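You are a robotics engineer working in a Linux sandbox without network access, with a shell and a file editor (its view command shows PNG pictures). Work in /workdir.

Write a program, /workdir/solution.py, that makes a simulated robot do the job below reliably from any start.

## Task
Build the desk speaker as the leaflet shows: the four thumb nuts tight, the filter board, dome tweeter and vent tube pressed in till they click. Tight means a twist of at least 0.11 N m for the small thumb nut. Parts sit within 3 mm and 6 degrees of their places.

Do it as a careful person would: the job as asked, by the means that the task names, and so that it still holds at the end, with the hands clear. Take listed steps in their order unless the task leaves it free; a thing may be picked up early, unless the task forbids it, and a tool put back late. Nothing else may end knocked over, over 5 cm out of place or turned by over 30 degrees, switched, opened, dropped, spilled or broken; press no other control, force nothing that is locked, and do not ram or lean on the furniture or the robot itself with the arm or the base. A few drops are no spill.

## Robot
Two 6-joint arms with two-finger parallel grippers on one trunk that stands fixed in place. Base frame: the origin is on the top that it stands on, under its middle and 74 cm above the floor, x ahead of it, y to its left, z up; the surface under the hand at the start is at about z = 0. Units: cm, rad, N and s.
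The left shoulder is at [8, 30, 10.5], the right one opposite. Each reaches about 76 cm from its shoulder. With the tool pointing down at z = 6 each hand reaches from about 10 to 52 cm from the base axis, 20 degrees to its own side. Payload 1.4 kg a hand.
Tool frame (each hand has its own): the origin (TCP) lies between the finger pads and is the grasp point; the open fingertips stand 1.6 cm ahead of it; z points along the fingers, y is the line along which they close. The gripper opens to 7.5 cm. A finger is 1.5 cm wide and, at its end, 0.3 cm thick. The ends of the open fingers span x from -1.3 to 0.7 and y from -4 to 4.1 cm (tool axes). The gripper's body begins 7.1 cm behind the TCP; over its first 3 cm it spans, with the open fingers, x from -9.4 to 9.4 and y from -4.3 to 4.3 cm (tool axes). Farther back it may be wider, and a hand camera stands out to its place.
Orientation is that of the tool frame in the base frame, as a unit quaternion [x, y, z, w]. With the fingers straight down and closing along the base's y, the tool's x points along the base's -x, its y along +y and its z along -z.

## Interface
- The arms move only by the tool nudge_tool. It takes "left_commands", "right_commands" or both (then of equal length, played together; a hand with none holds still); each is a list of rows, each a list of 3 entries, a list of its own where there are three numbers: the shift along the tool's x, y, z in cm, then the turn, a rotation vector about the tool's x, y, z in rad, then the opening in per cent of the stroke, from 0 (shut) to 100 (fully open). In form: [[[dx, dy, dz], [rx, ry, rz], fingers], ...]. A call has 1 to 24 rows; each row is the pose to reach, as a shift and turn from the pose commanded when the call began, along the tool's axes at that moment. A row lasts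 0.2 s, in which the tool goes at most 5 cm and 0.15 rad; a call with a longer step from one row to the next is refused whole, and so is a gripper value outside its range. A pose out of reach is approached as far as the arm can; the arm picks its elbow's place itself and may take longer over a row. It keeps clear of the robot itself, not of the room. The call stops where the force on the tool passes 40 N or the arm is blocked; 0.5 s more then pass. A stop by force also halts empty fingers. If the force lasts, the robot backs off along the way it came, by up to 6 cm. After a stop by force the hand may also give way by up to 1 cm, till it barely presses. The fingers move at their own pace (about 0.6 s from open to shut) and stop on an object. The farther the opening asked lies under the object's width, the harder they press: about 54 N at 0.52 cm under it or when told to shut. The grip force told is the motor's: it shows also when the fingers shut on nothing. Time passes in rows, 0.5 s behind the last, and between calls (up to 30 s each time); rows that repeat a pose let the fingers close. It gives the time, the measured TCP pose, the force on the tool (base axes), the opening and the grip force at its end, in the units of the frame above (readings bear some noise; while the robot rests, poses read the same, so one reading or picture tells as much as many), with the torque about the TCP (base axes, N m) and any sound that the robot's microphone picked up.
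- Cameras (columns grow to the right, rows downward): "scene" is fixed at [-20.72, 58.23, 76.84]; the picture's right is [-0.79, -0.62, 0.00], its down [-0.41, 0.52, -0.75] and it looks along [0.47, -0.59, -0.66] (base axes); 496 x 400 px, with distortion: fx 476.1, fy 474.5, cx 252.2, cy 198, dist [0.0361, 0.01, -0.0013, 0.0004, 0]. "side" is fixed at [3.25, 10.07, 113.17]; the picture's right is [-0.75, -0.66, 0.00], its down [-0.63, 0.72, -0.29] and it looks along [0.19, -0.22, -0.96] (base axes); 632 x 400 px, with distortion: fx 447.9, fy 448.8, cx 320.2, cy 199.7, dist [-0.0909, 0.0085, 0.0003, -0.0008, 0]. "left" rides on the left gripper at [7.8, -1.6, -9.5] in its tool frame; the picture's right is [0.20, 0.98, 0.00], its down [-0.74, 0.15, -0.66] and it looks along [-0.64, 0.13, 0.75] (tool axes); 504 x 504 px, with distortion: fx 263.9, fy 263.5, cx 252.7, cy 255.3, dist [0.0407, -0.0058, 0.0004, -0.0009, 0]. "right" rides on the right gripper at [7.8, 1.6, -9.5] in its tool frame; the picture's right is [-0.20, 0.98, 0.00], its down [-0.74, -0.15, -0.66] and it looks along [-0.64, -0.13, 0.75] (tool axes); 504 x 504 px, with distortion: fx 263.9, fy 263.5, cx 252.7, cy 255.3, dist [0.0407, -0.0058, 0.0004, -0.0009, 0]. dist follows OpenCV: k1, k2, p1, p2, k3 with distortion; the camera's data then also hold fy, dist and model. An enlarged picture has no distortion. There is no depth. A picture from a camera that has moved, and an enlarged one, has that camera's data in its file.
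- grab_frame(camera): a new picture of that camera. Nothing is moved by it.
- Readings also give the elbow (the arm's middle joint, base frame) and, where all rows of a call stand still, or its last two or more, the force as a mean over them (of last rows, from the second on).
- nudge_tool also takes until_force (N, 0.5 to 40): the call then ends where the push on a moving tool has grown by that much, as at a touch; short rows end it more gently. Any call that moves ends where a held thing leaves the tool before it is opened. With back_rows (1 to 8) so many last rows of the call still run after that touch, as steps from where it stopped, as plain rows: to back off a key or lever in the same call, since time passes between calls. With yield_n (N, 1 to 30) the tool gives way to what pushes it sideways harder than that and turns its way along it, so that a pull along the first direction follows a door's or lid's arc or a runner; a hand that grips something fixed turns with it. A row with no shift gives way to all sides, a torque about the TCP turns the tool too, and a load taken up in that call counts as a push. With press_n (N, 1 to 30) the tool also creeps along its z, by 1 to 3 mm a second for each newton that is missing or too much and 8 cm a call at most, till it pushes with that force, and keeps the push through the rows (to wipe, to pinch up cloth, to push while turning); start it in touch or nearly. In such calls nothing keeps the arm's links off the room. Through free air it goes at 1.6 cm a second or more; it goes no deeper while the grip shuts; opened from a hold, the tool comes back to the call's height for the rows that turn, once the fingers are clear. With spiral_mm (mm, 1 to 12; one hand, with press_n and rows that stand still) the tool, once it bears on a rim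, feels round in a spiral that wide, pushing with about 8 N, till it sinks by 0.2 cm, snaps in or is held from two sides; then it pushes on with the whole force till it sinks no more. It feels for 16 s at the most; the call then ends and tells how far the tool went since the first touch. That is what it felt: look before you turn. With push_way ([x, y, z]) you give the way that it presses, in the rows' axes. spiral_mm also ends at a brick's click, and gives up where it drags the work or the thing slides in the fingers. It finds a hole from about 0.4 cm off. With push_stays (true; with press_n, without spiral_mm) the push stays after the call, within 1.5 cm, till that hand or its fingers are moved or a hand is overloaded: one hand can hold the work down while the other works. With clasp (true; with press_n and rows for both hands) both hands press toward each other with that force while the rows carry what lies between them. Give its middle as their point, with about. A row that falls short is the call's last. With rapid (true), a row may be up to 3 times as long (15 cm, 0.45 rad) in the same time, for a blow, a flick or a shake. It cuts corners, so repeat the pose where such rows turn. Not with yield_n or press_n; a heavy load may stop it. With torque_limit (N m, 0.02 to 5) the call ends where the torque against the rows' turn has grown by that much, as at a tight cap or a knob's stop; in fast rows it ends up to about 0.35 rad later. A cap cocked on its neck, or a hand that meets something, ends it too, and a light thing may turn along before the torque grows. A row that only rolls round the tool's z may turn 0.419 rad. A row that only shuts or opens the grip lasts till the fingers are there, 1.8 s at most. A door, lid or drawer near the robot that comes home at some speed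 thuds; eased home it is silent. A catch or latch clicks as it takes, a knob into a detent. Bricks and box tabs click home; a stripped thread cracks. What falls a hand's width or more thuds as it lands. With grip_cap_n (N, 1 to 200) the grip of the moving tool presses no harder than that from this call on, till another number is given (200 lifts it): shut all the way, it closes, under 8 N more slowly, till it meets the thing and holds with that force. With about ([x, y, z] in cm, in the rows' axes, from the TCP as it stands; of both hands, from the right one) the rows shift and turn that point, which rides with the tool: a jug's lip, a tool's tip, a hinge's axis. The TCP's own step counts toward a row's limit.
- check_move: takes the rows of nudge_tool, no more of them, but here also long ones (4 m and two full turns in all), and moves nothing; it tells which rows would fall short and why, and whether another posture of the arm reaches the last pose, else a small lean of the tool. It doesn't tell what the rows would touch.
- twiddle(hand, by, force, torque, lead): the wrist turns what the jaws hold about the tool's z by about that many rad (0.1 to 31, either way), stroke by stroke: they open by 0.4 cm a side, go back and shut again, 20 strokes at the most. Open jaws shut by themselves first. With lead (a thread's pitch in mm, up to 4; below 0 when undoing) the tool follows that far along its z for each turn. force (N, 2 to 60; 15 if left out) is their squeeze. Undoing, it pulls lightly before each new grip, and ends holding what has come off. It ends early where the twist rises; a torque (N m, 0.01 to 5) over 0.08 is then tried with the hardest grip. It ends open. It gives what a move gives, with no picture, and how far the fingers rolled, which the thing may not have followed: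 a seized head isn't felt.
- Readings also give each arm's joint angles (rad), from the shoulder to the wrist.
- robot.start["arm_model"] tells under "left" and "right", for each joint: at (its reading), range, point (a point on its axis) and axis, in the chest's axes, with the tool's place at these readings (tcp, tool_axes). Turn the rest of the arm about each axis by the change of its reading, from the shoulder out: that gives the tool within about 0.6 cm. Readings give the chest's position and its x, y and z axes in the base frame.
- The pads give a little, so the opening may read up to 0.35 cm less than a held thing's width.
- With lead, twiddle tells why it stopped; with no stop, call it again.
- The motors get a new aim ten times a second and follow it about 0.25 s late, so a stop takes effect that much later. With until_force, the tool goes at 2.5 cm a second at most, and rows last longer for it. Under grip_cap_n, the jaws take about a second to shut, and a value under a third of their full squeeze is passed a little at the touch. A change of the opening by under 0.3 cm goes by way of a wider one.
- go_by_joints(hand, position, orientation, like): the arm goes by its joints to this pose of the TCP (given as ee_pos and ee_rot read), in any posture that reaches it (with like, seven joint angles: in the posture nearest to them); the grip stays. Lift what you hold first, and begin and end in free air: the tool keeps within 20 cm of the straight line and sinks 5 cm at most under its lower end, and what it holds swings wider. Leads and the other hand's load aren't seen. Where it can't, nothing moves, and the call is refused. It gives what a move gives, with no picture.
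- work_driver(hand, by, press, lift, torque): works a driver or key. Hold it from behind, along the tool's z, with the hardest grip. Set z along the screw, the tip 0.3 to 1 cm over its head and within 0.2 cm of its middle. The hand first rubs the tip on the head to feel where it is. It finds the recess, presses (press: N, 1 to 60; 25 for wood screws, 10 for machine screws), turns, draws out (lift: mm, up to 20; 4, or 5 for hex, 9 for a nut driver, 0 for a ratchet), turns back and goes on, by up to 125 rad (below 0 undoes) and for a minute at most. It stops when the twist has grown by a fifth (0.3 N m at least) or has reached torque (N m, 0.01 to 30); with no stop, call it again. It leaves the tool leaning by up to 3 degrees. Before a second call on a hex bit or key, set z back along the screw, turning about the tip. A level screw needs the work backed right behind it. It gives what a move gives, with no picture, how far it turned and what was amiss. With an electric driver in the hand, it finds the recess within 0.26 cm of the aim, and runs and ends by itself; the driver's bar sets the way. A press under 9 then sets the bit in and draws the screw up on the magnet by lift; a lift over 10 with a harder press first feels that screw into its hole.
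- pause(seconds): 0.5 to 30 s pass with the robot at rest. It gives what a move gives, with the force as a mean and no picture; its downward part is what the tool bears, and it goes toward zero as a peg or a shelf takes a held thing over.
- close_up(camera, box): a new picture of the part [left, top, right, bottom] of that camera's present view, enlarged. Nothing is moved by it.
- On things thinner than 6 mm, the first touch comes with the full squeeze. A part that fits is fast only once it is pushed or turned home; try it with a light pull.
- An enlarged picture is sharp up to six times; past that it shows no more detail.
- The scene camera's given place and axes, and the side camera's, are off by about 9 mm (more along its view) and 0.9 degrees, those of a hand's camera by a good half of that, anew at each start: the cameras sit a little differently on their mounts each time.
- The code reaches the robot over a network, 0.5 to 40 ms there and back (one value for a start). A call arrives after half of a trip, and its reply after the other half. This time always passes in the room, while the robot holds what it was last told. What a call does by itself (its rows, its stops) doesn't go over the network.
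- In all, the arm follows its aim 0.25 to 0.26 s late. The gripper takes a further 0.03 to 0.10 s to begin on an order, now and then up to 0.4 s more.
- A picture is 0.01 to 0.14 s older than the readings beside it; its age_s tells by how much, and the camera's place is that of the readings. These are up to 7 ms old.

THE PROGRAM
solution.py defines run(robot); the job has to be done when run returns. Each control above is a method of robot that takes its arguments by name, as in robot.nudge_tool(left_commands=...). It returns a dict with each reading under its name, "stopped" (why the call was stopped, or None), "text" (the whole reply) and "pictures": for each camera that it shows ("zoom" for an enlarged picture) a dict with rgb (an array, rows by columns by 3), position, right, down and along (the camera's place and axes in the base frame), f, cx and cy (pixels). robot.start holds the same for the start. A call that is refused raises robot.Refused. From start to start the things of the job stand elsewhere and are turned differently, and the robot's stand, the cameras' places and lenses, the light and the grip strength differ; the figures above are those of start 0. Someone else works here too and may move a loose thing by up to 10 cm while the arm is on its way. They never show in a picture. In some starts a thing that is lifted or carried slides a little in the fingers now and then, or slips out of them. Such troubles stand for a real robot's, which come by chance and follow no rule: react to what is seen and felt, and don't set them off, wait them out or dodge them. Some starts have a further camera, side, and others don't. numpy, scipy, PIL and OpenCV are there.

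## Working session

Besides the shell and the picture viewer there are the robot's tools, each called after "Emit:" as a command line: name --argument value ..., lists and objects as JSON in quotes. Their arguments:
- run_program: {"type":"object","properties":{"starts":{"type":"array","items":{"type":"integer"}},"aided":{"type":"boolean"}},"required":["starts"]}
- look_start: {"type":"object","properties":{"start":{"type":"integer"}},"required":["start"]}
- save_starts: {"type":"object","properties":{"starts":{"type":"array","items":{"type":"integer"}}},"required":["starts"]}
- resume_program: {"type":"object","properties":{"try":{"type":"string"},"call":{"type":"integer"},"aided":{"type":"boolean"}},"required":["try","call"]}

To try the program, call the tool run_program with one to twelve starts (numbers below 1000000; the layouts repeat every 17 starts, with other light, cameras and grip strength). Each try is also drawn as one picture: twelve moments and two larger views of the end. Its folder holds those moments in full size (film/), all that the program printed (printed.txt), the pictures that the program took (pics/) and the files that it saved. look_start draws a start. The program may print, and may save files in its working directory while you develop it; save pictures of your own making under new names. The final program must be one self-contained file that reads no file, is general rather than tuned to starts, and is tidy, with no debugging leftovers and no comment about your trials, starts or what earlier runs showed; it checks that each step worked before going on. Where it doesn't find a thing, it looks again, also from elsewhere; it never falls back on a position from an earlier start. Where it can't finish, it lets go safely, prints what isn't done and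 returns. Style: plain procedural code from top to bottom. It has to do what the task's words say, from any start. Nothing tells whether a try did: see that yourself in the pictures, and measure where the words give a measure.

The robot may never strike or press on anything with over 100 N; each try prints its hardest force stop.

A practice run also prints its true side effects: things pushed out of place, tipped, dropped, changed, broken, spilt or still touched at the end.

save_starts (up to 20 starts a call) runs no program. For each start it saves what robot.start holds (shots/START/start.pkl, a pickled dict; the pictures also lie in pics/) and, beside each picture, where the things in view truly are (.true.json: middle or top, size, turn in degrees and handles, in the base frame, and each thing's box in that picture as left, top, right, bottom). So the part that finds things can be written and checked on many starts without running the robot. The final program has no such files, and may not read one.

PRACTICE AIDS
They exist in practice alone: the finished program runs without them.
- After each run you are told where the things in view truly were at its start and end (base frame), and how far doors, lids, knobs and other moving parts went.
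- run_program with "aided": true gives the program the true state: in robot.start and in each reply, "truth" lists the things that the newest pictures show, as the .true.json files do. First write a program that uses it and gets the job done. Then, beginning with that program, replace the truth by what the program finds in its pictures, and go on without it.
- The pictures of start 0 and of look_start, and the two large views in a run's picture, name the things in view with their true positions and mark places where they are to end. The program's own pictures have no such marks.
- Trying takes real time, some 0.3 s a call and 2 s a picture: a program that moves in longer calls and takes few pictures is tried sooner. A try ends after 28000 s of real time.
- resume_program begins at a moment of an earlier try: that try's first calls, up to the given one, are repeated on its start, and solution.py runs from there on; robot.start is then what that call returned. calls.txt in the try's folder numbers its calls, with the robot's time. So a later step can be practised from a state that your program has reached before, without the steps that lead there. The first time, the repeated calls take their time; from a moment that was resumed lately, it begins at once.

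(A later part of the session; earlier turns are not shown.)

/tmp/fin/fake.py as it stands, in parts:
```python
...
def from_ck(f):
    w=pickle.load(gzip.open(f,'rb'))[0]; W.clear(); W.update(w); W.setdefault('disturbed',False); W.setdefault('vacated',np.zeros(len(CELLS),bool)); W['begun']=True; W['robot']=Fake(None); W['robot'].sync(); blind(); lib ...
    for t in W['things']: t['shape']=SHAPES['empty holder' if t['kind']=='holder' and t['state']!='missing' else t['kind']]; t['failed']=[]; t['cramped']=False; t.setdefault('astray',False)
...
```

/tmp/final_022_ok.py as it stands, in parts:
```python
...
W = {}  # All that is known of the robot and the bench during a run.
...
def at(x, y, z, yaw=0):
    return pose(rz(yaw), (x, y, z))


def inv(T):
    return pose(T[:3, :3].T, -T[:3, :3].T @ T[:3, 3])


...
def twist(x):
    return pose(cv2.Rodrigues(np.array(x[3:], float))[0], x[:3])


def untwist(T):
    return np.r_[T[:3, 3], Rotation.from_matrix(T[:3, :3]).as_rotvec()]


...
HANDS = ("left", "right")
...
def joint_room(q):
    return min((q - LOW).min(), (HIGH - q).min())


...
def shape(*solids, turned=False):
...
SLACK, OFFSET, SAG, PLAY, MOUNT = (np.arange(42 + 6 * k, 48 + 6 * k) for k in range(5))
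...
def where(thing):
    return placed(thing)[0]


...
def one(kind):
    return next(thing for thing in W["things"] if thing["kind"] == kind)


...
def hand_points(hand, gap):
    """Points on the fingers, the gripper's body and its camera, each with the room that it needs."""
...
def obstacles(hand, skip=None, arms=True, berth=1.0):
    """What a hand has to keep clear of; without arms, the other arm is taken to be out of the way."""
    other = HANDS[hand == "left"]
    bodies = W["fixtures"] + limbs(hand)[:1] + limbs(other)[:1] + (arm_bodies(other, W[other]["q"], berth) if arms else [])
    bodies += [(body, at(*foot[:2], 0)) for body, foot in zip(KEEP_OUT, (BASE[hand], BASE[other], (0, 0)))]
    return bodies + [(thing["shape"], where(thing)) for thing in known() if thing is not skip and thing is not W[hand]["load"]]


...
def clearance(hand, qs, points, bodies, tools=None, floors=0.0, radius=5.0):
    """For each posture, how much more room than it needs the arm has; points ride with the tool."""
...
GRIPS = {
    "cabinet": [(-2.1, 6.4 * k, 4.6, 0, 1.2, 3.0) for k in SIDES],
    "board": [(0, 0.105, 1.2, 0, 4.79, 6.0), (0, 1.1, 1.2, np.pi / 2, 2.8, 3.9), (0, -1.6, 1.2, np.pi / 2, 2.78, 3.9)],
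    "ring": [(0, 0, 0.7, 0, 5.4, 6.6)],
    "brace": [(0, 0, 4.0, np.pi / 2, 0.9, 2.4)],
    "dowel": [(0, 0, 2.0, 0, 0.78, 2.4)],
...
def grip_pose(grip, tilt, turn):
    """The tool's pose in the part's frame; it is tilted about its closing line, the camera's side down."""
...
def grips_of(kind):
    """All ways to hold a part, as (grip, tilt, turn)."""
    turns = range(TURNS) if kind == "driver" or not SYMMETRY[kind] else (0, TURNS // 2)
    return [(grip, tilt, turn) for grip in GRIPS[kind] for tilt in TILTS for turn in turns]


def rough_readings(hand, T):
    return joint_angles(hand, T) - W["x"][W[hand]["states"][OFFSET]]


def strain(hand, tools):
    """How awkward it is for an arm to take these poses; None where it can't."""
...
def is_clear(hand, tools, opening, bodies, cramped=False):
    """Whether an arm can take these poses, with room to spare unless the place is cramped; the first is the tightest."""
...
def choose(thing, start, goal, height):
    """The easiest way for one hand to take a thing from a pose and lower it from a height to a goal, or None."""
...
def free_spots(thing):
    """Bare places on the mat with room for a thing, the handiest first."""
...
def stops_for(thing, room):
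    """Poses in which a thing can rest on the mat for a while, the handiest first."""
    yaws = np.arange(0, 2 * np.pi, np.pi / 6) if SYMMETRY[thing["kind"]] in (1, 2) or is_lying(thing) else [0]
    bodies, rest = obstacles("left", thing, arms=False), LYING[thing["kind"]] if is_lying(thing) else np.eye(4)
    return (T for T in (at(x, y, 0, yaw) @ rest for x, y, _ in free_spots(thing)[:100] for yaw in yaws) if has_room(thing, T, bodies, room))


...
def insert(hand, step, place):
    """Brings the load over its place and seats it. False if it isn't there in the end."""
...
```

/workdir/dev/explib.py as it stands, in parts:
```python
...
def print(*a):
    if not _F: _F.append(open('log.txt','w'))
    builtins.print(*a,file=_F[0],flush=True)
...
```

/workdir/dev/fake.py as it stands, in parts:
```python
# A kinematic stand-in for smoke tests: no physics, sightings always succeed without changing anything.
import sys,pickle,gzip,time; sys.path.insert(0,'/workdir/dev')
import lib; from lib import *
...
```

View /workdir/runs/022_start230/film.png

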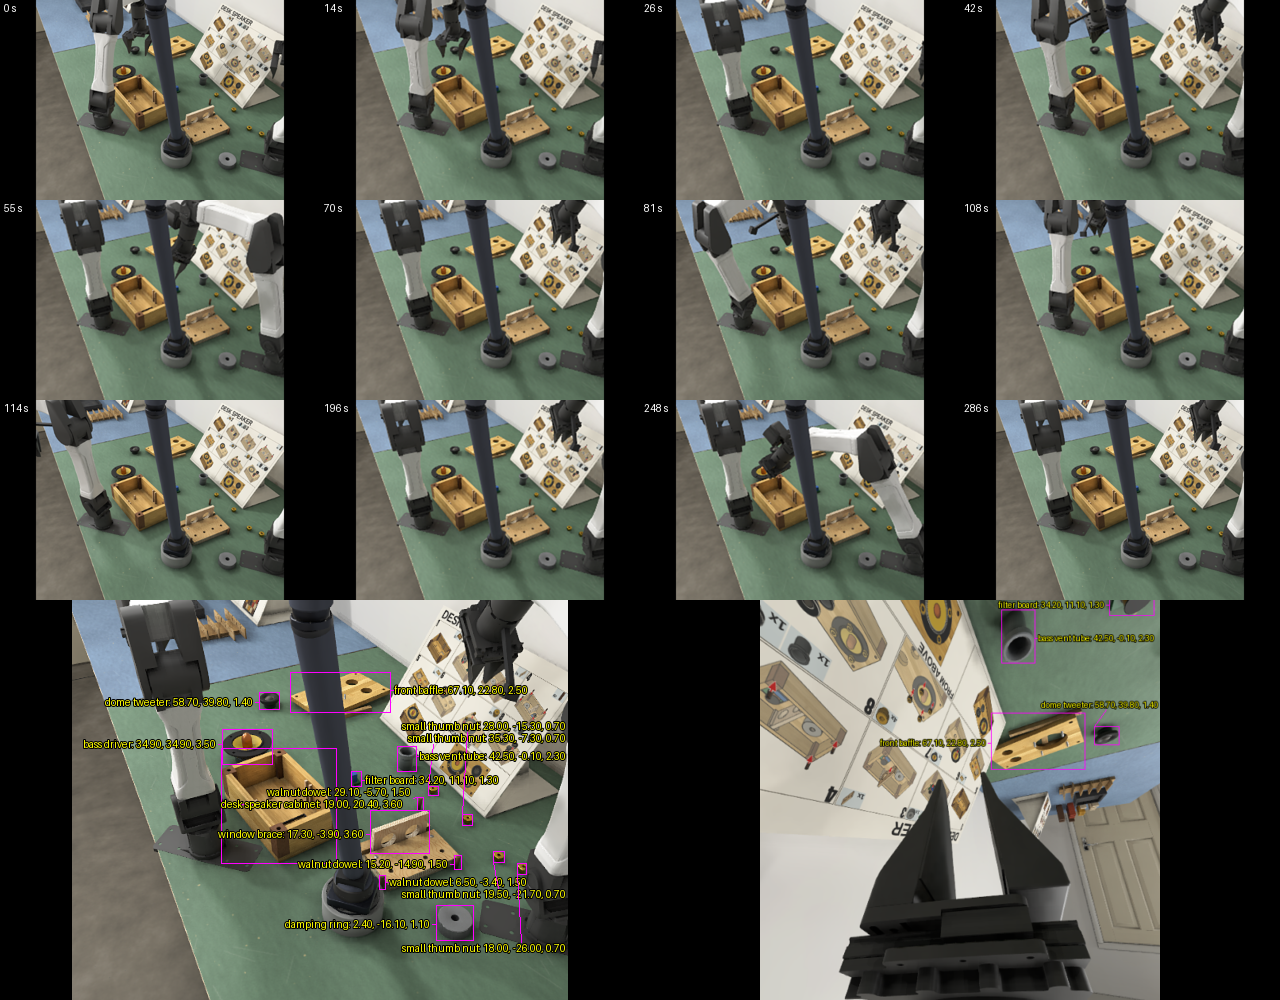

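```bash
cd /workdir; ls -d runs/*start{94,111,128,145,162,77,60}/ck0.pkl 2>/dev/null; cat > /tmp/t19.py <<'E'
import sys; sys.path.insert(0,'/workdir/dev')
from fake import *
import fake
for a in sys.argv[1:]:
    from_ck(f'/workdir/runs/{a}/ck0.pkl'); W['time']=0
    th=one('board'); goal=where(one('cabinet'))@at(6.2,0,1.2); print(a,where(th)[:3,3].round(1),goal[:3,3].round(1),[W['x'][W[h]['states'][OFFSET]].round(2) for h in HANDS])
    for hand in HANDS:
        bodies=obstacles(hand,th,arms=False)
        for way in grips_of('board'):
            G=grip_pose(*way); low,high=goal@G,at(0,0,7)@goal@G
            if low[2,2]>-0.3 or strain(hand,[low,high]) is None: continue
            tools=[low @ twist(untwist(inv(low) @ high) * share) for share in (0, 0.25, 0.6, 1)]
            qs=[rough_readings(hand,T) for T in tools]; pts=hand_points(hand,way[0][5]-0.4)
            c=clearance(hand,qs,pts,bodies,tools)
            if c.min()>-0.8: print('  goal',hand,GRIPS['board'].index(way[0]),round(np.degrees(way[1])),way[2],c.round(2),round(min(joint_room(q) for q in qs),2),is_clear(hand,tools,way[0][5]-0.4,bodies),is_clear(hand,tools,min(way[0][5],way[0][4]+.85)-0.4,bodies,True))
    t=time.time(); w=choose(th,where(th),where(th),3); print('  pick',w and (w['hand'],w['way'][1:]), 'spots',len(free_spots(th)),free_spots(th)[:6,:2].tolist())
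    good=[]
    for k,stop in enumerate(islice(stops_for(th,1.2),60)):
        if choose(th,where(th),stop,3) and choose(th,stop,goal,7): good.append(k)
        if time.time()-t>25: break
    print('  good stops',good,'of',k+1,round(time.time()-t))
    cab=one('cabinet'); t=time.time()
    print('  cabinet spots',free_spots(cab)[:8,:2].tolist())
    print('  cabinet ways',[(k,w['hand'],round(np.degrees(w['way'][1])),w['goal'][:2,3].round().tolist()) for k,w in enumerate(choose(cab,where(cab),s,4) for s in islice(stops_for(cab,2.5),40)) if w][:6],round(time.time()-t))
E
(timeout 100 python3 /tmp/t19.py 020_start145 > /tmp/o1.txt 2>&1 &); timeout 100 python3 /tmp/t19.py 021_start162; sleep 2; cat /tmp/o1.txt
```

```text
runs/014_start60/ck0.pkl
runs/015_start77/ck0.pkl
runs/017_start94/ck0.pkl
runs/018_start111/ck0.pkl
runs/019_start128/ck0.pkl
runs/020_start145/ck0.pkl
runs/021_start162/ck0.pkl
021_start162 [35.  10.2 -0. ] [16.  14.7  1.2] [array([ 0.02, -0.  , -0.  , -0.02, -0.01,  0.01]), array([-0.02, -0.02,  0.02,  0.  , -0.  , -0.  ])]
  goal left 0 0 0 [-0.72  0.27  1.02  2.  ] 0.22 False False
  goal left 0 0 12 [0.42 0.89 1.48 2.  ] 0.18 True True
  goal left 0 8 0 [-0.18  0.51  1.38  2.  ] 0.24 False True
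  goal left 0 8 12 [0.42 0.89 1.63 2.  ] 0.14 True True
  goal left 0 16 0 [0.28 0.72 1.5  2.  ] 0.24 True True
  goal left 0 16 12 [0.49 0.9  1.58 2.  ] 0.09 True True
  goal left 0 24 0 [0.34 0.88 1.62 2.  ] 0.23 True True
  goal left 0 32 0 [-0.23  0.22  1.55  2.  ] 0.19 False True
  goal left 0 36 0 [-0.46 -0.35  1.46  2.  ] 0.16 False True
  goal left 0 40 0 [-0.54 -0.54  0.48  2.  ] 0.13 False True
  goal left 0 44 0 [-0.54 -0.54 -0.16  2.  ] 0.09 False True
  goal left 0 48 0 [-0.54 -0.54 -0.54  1.08] 0.05 False False
  goal left 0 -8 0 [-0.69 -0.06  0.88  2.  ] 0.19 False False
  goal left 0 -8 12 [-0.09  0.65  1.48  2.  ] 0.21 False True
  goal left 0 -16 12 [-0.11  0.42  1.32  2.  ] 0.21 False True
  goal left 0 -24 12 [-0.17  0.07  1.2   2.  ] 0.21 False True
  goal left 0 -28 12 [-0.31 -0.08  0.89  2.  ] 0.21 False False
  goal left 0 -32 0 [-0.74 -0.74  0.34  2.  ] 0.05 False False
  goal left 0 -32 12 [-0.22 -0.08  0.88  2.  ] 0.2 False True
  goal left 1 0 0 [-0.73  0.07  1.25  2.  ] 0.25 False False
  goal left 1 8 0 [-0.06  0.63  1.41  2.  ] 0.34 False True
  goal left 1 16 0 [-0.5  -0.36  0.61  1.73] 0.42 False True
  goal left 1 -8 0 [-0.73 -0.25  1.12  2.  ] 0.15 False False
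  goal left 2 0 0 [-0.24 -0.04  0.61  1.35] 0.23 False True
  goal left 2 8 0 [-0.71 -0.13 -0.01  0.86] 0.3 False True
  goal left 2 -8 0 [-0.31  0.47  1.23  1.69] 0.15 False False
  goal right 0 16 12 [0.49 0.9  1.58 2.  ] 0.28 True True
  goal right 0 24 12 [-0.08  0.63  1.46  2.  ] 0.52 False True
  goal right 0 32 12 [-0.54  0.34  0.79  2.  ] 0.74 False False
  goal right 0 36 12 [-0.71  0.05  0.43  1.21] 0.85 False False
  goal right 0 40 12 [-0.71 -0.24  0.13  0.56] 0.96 False False
  goal right 0 44 12 [-0.71 -0.37 -0.12  0.31] 1.07 False False
  goal right 0 48 12 [-0.71 -0.4  -0.32  0.11] 1.06 False False
  goal right 1 0 0 [-0.73  0.07  0.7   0.7 ] 0.04 False False
  goal right 1 16 12 [0.08 0.84 1.54 2.  ] 0.11 True True
  goal right 1 24 12 [-0.05  0.63  1.46  2.  ] 0.21 False True
  goal right 1 32 12 [-0.05  0.47  1.38  2.  ] 0.3 False True
  goal right 1 36 12 [-0.31  0.41  1.38  2.  ] 0.35 False False
  goal right 1 40 12 [-0.56  0.21  1.38  2.  ] 0.39 False False
  goal right 1 48 12 [-0.79 -0.2   1.33  2.  ] 0.47 False False
  goal right 1 -8 0 [-0.73 -0.25  1.12  2.  ] 0.15 False False
  goal right 1 -28 0 [-0.73 -0.73  0.3   2.  ] 0.3 False False
  goal right 1 -32 0 [-0.78 -0.79  0.18  2.  ] 0.32 False False
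  goal right 2 16 12 [0.04 0.65 1.54 1.77] 0.07 True True
  goal right 2 24 12 [-0.05  0.63  1.46  2.  ] 0.2 False True
  goal right 2 32 12 [-0.51  0.47  1.38  2.  ] 0.32 False True
  goal right 2 36 12 [-0.62  0.47  1.38  2.  ] 0.37 False True
  goal right 2 40 12 [-0.39  0.04  1.38  2.  ] 0.43 False True
  goal right 2 -8 0 [-0.38 -0.38 -0.38 -0.38] 0.13 False False
  goal right 2 -24 0 [-0.73 -0.5   0.95  2.  ] 0.21 False False
  pick ('left', (np.float64(0.0), 0)) spots 269 [[42.0, 21.0], [30.0, 54.0], [33.0, 51.0], [33.0, 48.0], [36.0, 48.0], [36.0, 51.0]]
  good stops [1, 2, 3, 4, 5, 6, 7, 8, 9, 10, 11, 12, 13, 14, 15, 16, 17, 18, 19, 20, 21, 22, 23, 24, 25, 26, 27, 28, 29, 30, 31, 32, 33, 34, 35, 36, 37, 38, 39, 40, 41, 42, 43, 44, 45, 46, 47, 48, 49, 50, 51, 52, 53, 54, 55, 56, 57, 58, 59] of 60 15
  cabinet spots [[30.0, 48.0], [30.0, -36.0], [33.0, 51.0], [27.0, -36.0], [36.0, 51.0], [36.0, 54.0], [39.0, 51.0], [39.0, 54.0]]
  cabinet ways [(0, 'left', 0, [30.0, 48.0]), (1, 'left', 0, [30.0, 48.0]), (2, 'left', 0, [33.0, 51.0]), (3, 'left', 0, [33.0, 51.0]), (4, 'left', 0, [36.0, 54.0]), (5, 'left', 8, [36.0, 54.0])] 6
020_start145 [35.  10.3 -0.1] [15.9 14.8  1.1] [array([ 0.01,  0.03, -0.01, -0.01, -0.01, -0.  ]), array([-0.02, -0.01,  0.01,  0.01,  0.01,  0.  ])]
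  goal left 0 0 0 [-0.72  0.27  1.02  2.  ] 0.23 False False
  goal left 0 0 12 [0.42 0.89 1.48 2.  ] 0.2 True True
  goal left 0 8 0 [-0.18  0.51  1.38  2.  ] 0.25 False True
  goal left 0 8 12 [0.42 0.89 1.63 2.  ] 0.16 True True
  goal left 0 16 0 [0.28 0.72 1.49 2.  ] 0.25 True True
  goal left 0 16 12 [0.49 0.89 1.58 2.  ] 0.1 True True
  goal left 0 24 0 [0.34 0.88 1.62 2.  ] 0.23 True True
  goal left 0 32 0 [-0.23  0.22  1.56  2.  ] 0.2 False True
  goal left 0 36 0 [-0.46 -0.35  1.46  2.  ] 0.17 False True
  goal left 0 40 0 [-0.54 -0.53  0.48  2.  ] 0.14 False True
  goal left 0 44 0 [-0.54 -0.53 -0.16  2.  ] 0.1 False True
  goal left 0 48 0 [-0.54 -0.53 -0.53  1.08] 0.05 False False
  goal left 0 -8 0 [-0.69 -0.07  0.88  2.  ] 0.2 False False
  goal left 0 -8 12 [-0.09  0.65  1.48  2.  ] 0.22 False True
  goal left 0 -16 12 [-0.11  0.41  1.31  2.  ] 0.22 False True
  goal left 0 -24 12 [-0.17  0.07  1.2   2.  ] 0.22 False True
  goal left 0 -28 12 [-0.31 -0.08  0.89  2.  ] 0.21 False False
  goal left 0 -32 0 [-0.74 -0.74  0.34  2.  ] 0.06 False False
  goal left 0 -32 12 [-0.22 -0.08  0.88  2.  ] 0.21 False True
  goal left 1 0 0 [-0.73  0.07  1.24  2.  ] 0.26 False False
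  goal left 1 8 0 [-0.1   0.38  1.11  1.97] 0.35 False True
  goal left 1 16 0 [-0.55 -0.58  0.08  1.26] 0.43 False True
  goal left 1 -8 0 [-0.73 -0.25  1.11  2.  ] 0.17 False False
  goal left 2 0 0 [-0.37 -0.4   0.14  0.95] 0.24 False True
  goal left 2 -8 0 [-0.31  0.35  0.8   1.32] 0.16 False False
  goal right 0 16 12 [0.49 0.89 1.58 2.  ] 0.28 True True
  goal right 0 24 12 [-0.08  0.63  1.46  2.  ] 0.52 False True
  goal right 0 32 12 [-0.54  0.34  0.83  2.  ] 0.74 False False
  goal right 0 36 12 [-0.71  0.09  0.47  1.16] 0.85 False False
  goal right 0 40 12 [-0.71 -0.21  0.17  0.6 ] 0.96 False False
  goal right 0 44 12 [-0.71 -0.33 -0.08  0.35] 1.07 False False
  goal right 0 48 12 [-0.71 -0.36 -0.28  0.15] 1.06 False False
  goal right 1 0 0 [-0.73  0.07  0.51  0.51] 0.04 False False
  goal right 1 16 12 [0.08 0.84 1.54 2.  ] 0.11 True True
  goal right 1 24 12 [-0.05  0.63  1.46  2.  ] 0.21 False True
  goal right 1 32 12 [-0.05  0.47  1.37  2.  ] 0.31 False True
  goal right 1 36 12 [-0.31  0.4   1.37  2.  ] 0.36 False False
  goal right 1 40 12 [-0.56  0.21  1.37  2.  ] 0.4 False False
  goal right 1 48 12 [-0.79 -0.2   1.32  2.  ] 0.48 False False
  goal right 1 -8 0 [-0.73 -0.25  1.11  2.  ] 0.15 False False
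  goal right 1 -28 0 [-0.73 -0.73  0.3   2.  ] 0.29 False False
  goal right 1 -32 0 [-0.78 -0.79  0.17  2.  ] 0.31 False False
  goal right 2 16 12 [0.04 0.66 1.54 1.58] 0.06 True True
  goal right 2 24 12 [-0.05  0.63  1.46  2.  ] 0.2 False True
  goal right 2 32 12 [-0.51  0.47  1.37  2.  ] 0.32 False True
  goal right 2 36 12 [-0.62  0.47  1.37  2.  ] 0.38 False True
  goal right 2 40 12 [-0.39  0.04  1.37  2.  ] 0.44 False True
  goal right 2 -8 0 [-0.57 -0.57 -0.57 -0.57] 0.13 False False
  goal right 2 -24 0 [-0.73 -0.5   0.95  2.  ] 0.2 False False
  pick ('left', (np.float64(0.0), 0)) spots 248 [[39.0, 48.0], [30.0, 48.0], [30.0, 54.0], [33.0, 48.0], [33.0, 51.0], [33.0, 54.0]]
  good stops [0, 1, 2, 3, 4, 5, 6, 7, 8, 9, 10, 11, 12, 13, 14, 15, 16, 17, 18, 19, 20, 21, 22, 23, 24, 25, 26, 27, 28, 29, 30, 31, 32, 33, 34, 35, 36, 37, 38, 39, 40, 41, 42, 43, 44, 45, 46, 47, 48, 49, 50, 51, 52, 53, 54, 55, 56, 57, 58, 59] of 60 15
  cabinet spots [[27.0, 48.0], [30.0, -39.0], [30.0, 48.0], [30.0, 51.0], [30.0, -36.0], [27.0, -39.0], [24.0, 45.0], [33.0, 51.0]]
  cabinet ways [(0, 'left', 0, [30.0, 48.0]), (1, 'left', 0, [30.0, 48.0]), (2, 'left', 0, [33.0, 51.0]), (3, 'left', 0, [33.0, 51.0]), (4, 'left', 0, [36.0, 51.0]), (5, 'left', 0, [36.0, 51.0])] 6
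```

```bash
cd /workdir/runs/022_start230/pics; python3 - <<'E'
import cv2,numpy as np
fs=['057_left','058_zoom','060_zoom','064_left','069_left','074_zoom','082_left','085_right','089_left','092_right','073_side','072_scene']
ims=[]
for f in fs:
    im=cv2.imread(f+'.png'); s=380/max(im.shape[:2]); im=cv2.resize(im,None,fx=s,fy=s,interpolation=cv2.INTER_AREA); c=np.zeros((380,380,3),np.uint8); c[:im.shape[0],:im.shape[1]]=im; cv2.putText(c,f,(3,16),0,.55,(0,255,255),2); ims.append(c)
cv2.imwrite('/tmp/a.png',np.vstack([np.hstack(ims[i:i+4]) for i in (0,4,8)]))
E
```

```text
(no output)
```

```bash
cd /workdir; cmp solution.py /tmp/final_022_ok.py && echo same; wc solution.py; python3 /tmp/flake.py 2>&1 | tail -5; ls; grep -n "open(\|np.load\|imread\|pickle\|truth" solution.py | head
```

```text
same
  2241  15500 115949 solution.py
unused top: ['run']
[] 152
__pycache__
dev
pics
runs
shots
solution.py
src
start0
```

View /tmp/a.png

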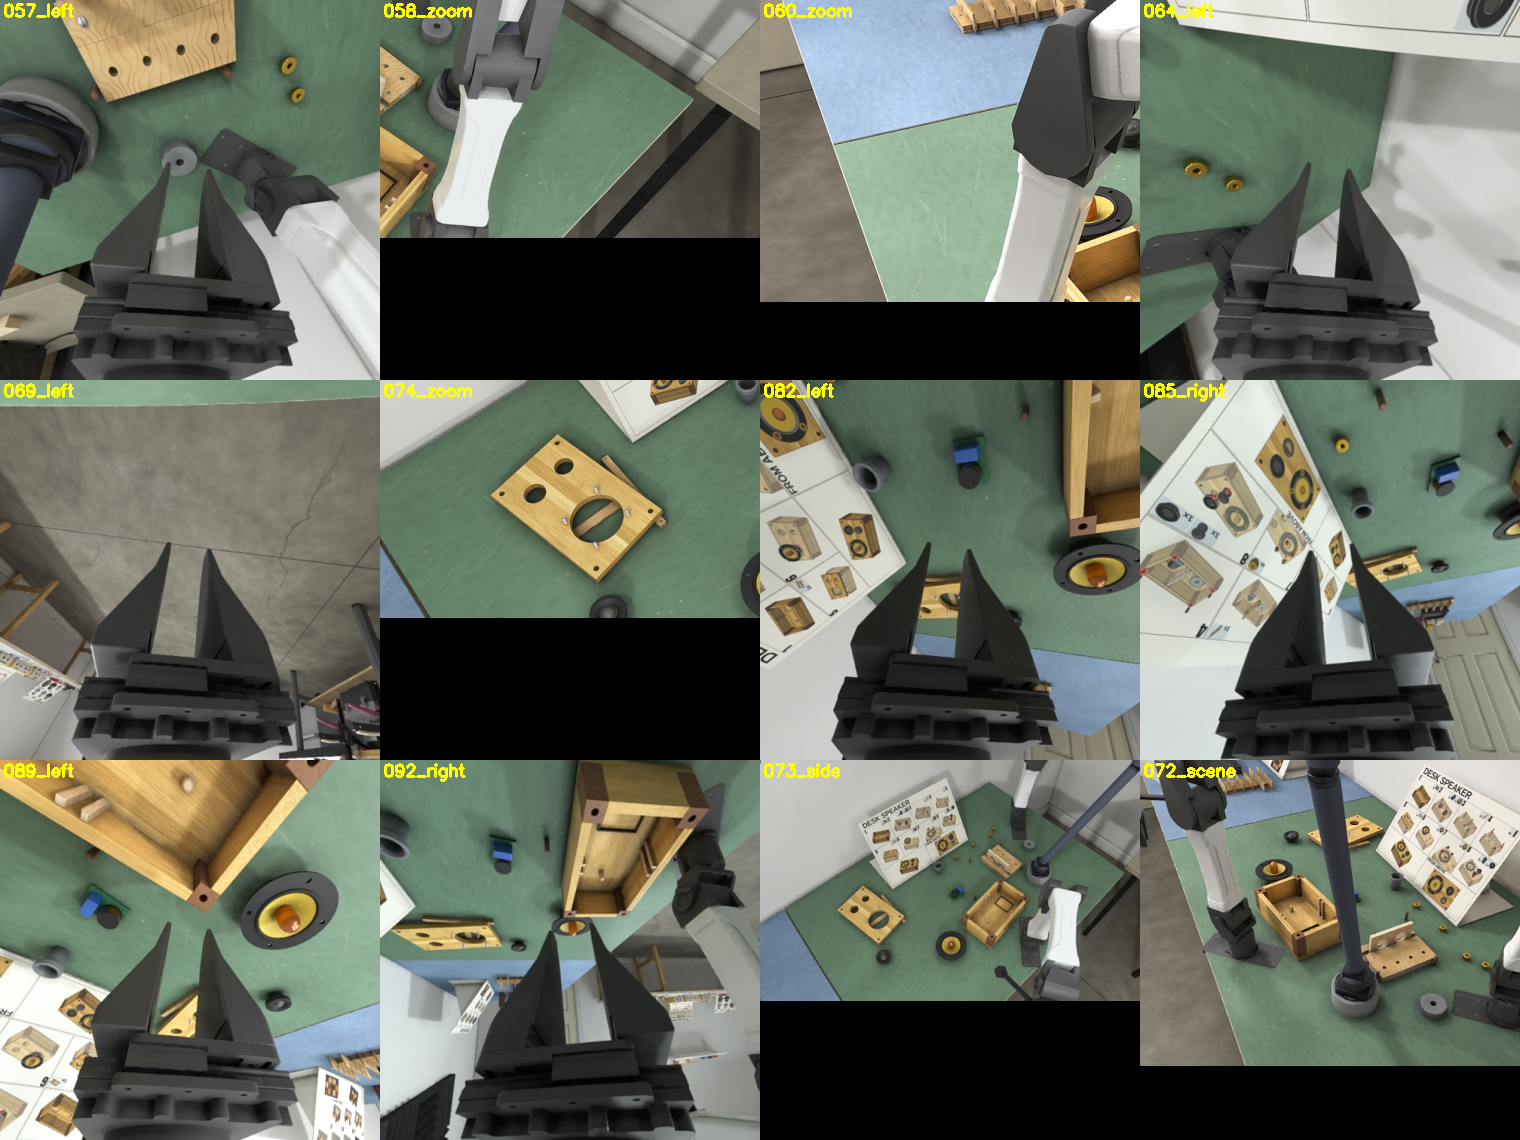

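```bash
cd /workdir; cat dev/go.sh; cat dev/build.py; ls src; wc -l src/*
```

```text
#!/bin/bash
# go.sh [stop] [resume pickle]  -> dev build
echo "DEV['stop']=${1:-99}; DEV['resume']='$2'" > /tmp/opt.py
cd /workdir && python3 dev/build.py dev /tmp/opt.py ${@:3}
import sys,glob,re
mode=sys.argv[1] if len(sys.argv)>1 else 'dev'
parts=[open(f).read().rstrip('\n') for f in sorted(glob.glob('/workdir/src/*.py'))]
if mode!='final': parts.insert(1,open('/workdir/dev/devlib.py').read())
parts+=[open(f).read() for f in sys.argv[2:]]
s='\n\n\n'.join(parts)+'\n'
s=''.join(l for l in s.splitlines(True) if not l.rstrip().endswith('#DEV' if mode=='final' else '#FINAL')).replace('  #FINAL','')
compile(s,'solution.py','exec')
open('/workdir/dev/lib.py' if mode=='lib' else '/workdir/solution.py','w').write(s)
0head.py
1arm.py
2shapes.py
3est.py
4fit.py
5see.py
6move.py
7survey.py
8plan.py
9hold.py
9job.py
    61 src/0head.py
    47 src/1arm.py
   139 src/2shapes.py
   128 src/3est.py
   187 src/4fit.py
   369 src/5see.py
   323 src/6move.py
   135 src/7survey.py
   204 src/8plan.py
   221 src/9hold.py
   454 src/9job.py
  2268 total
```

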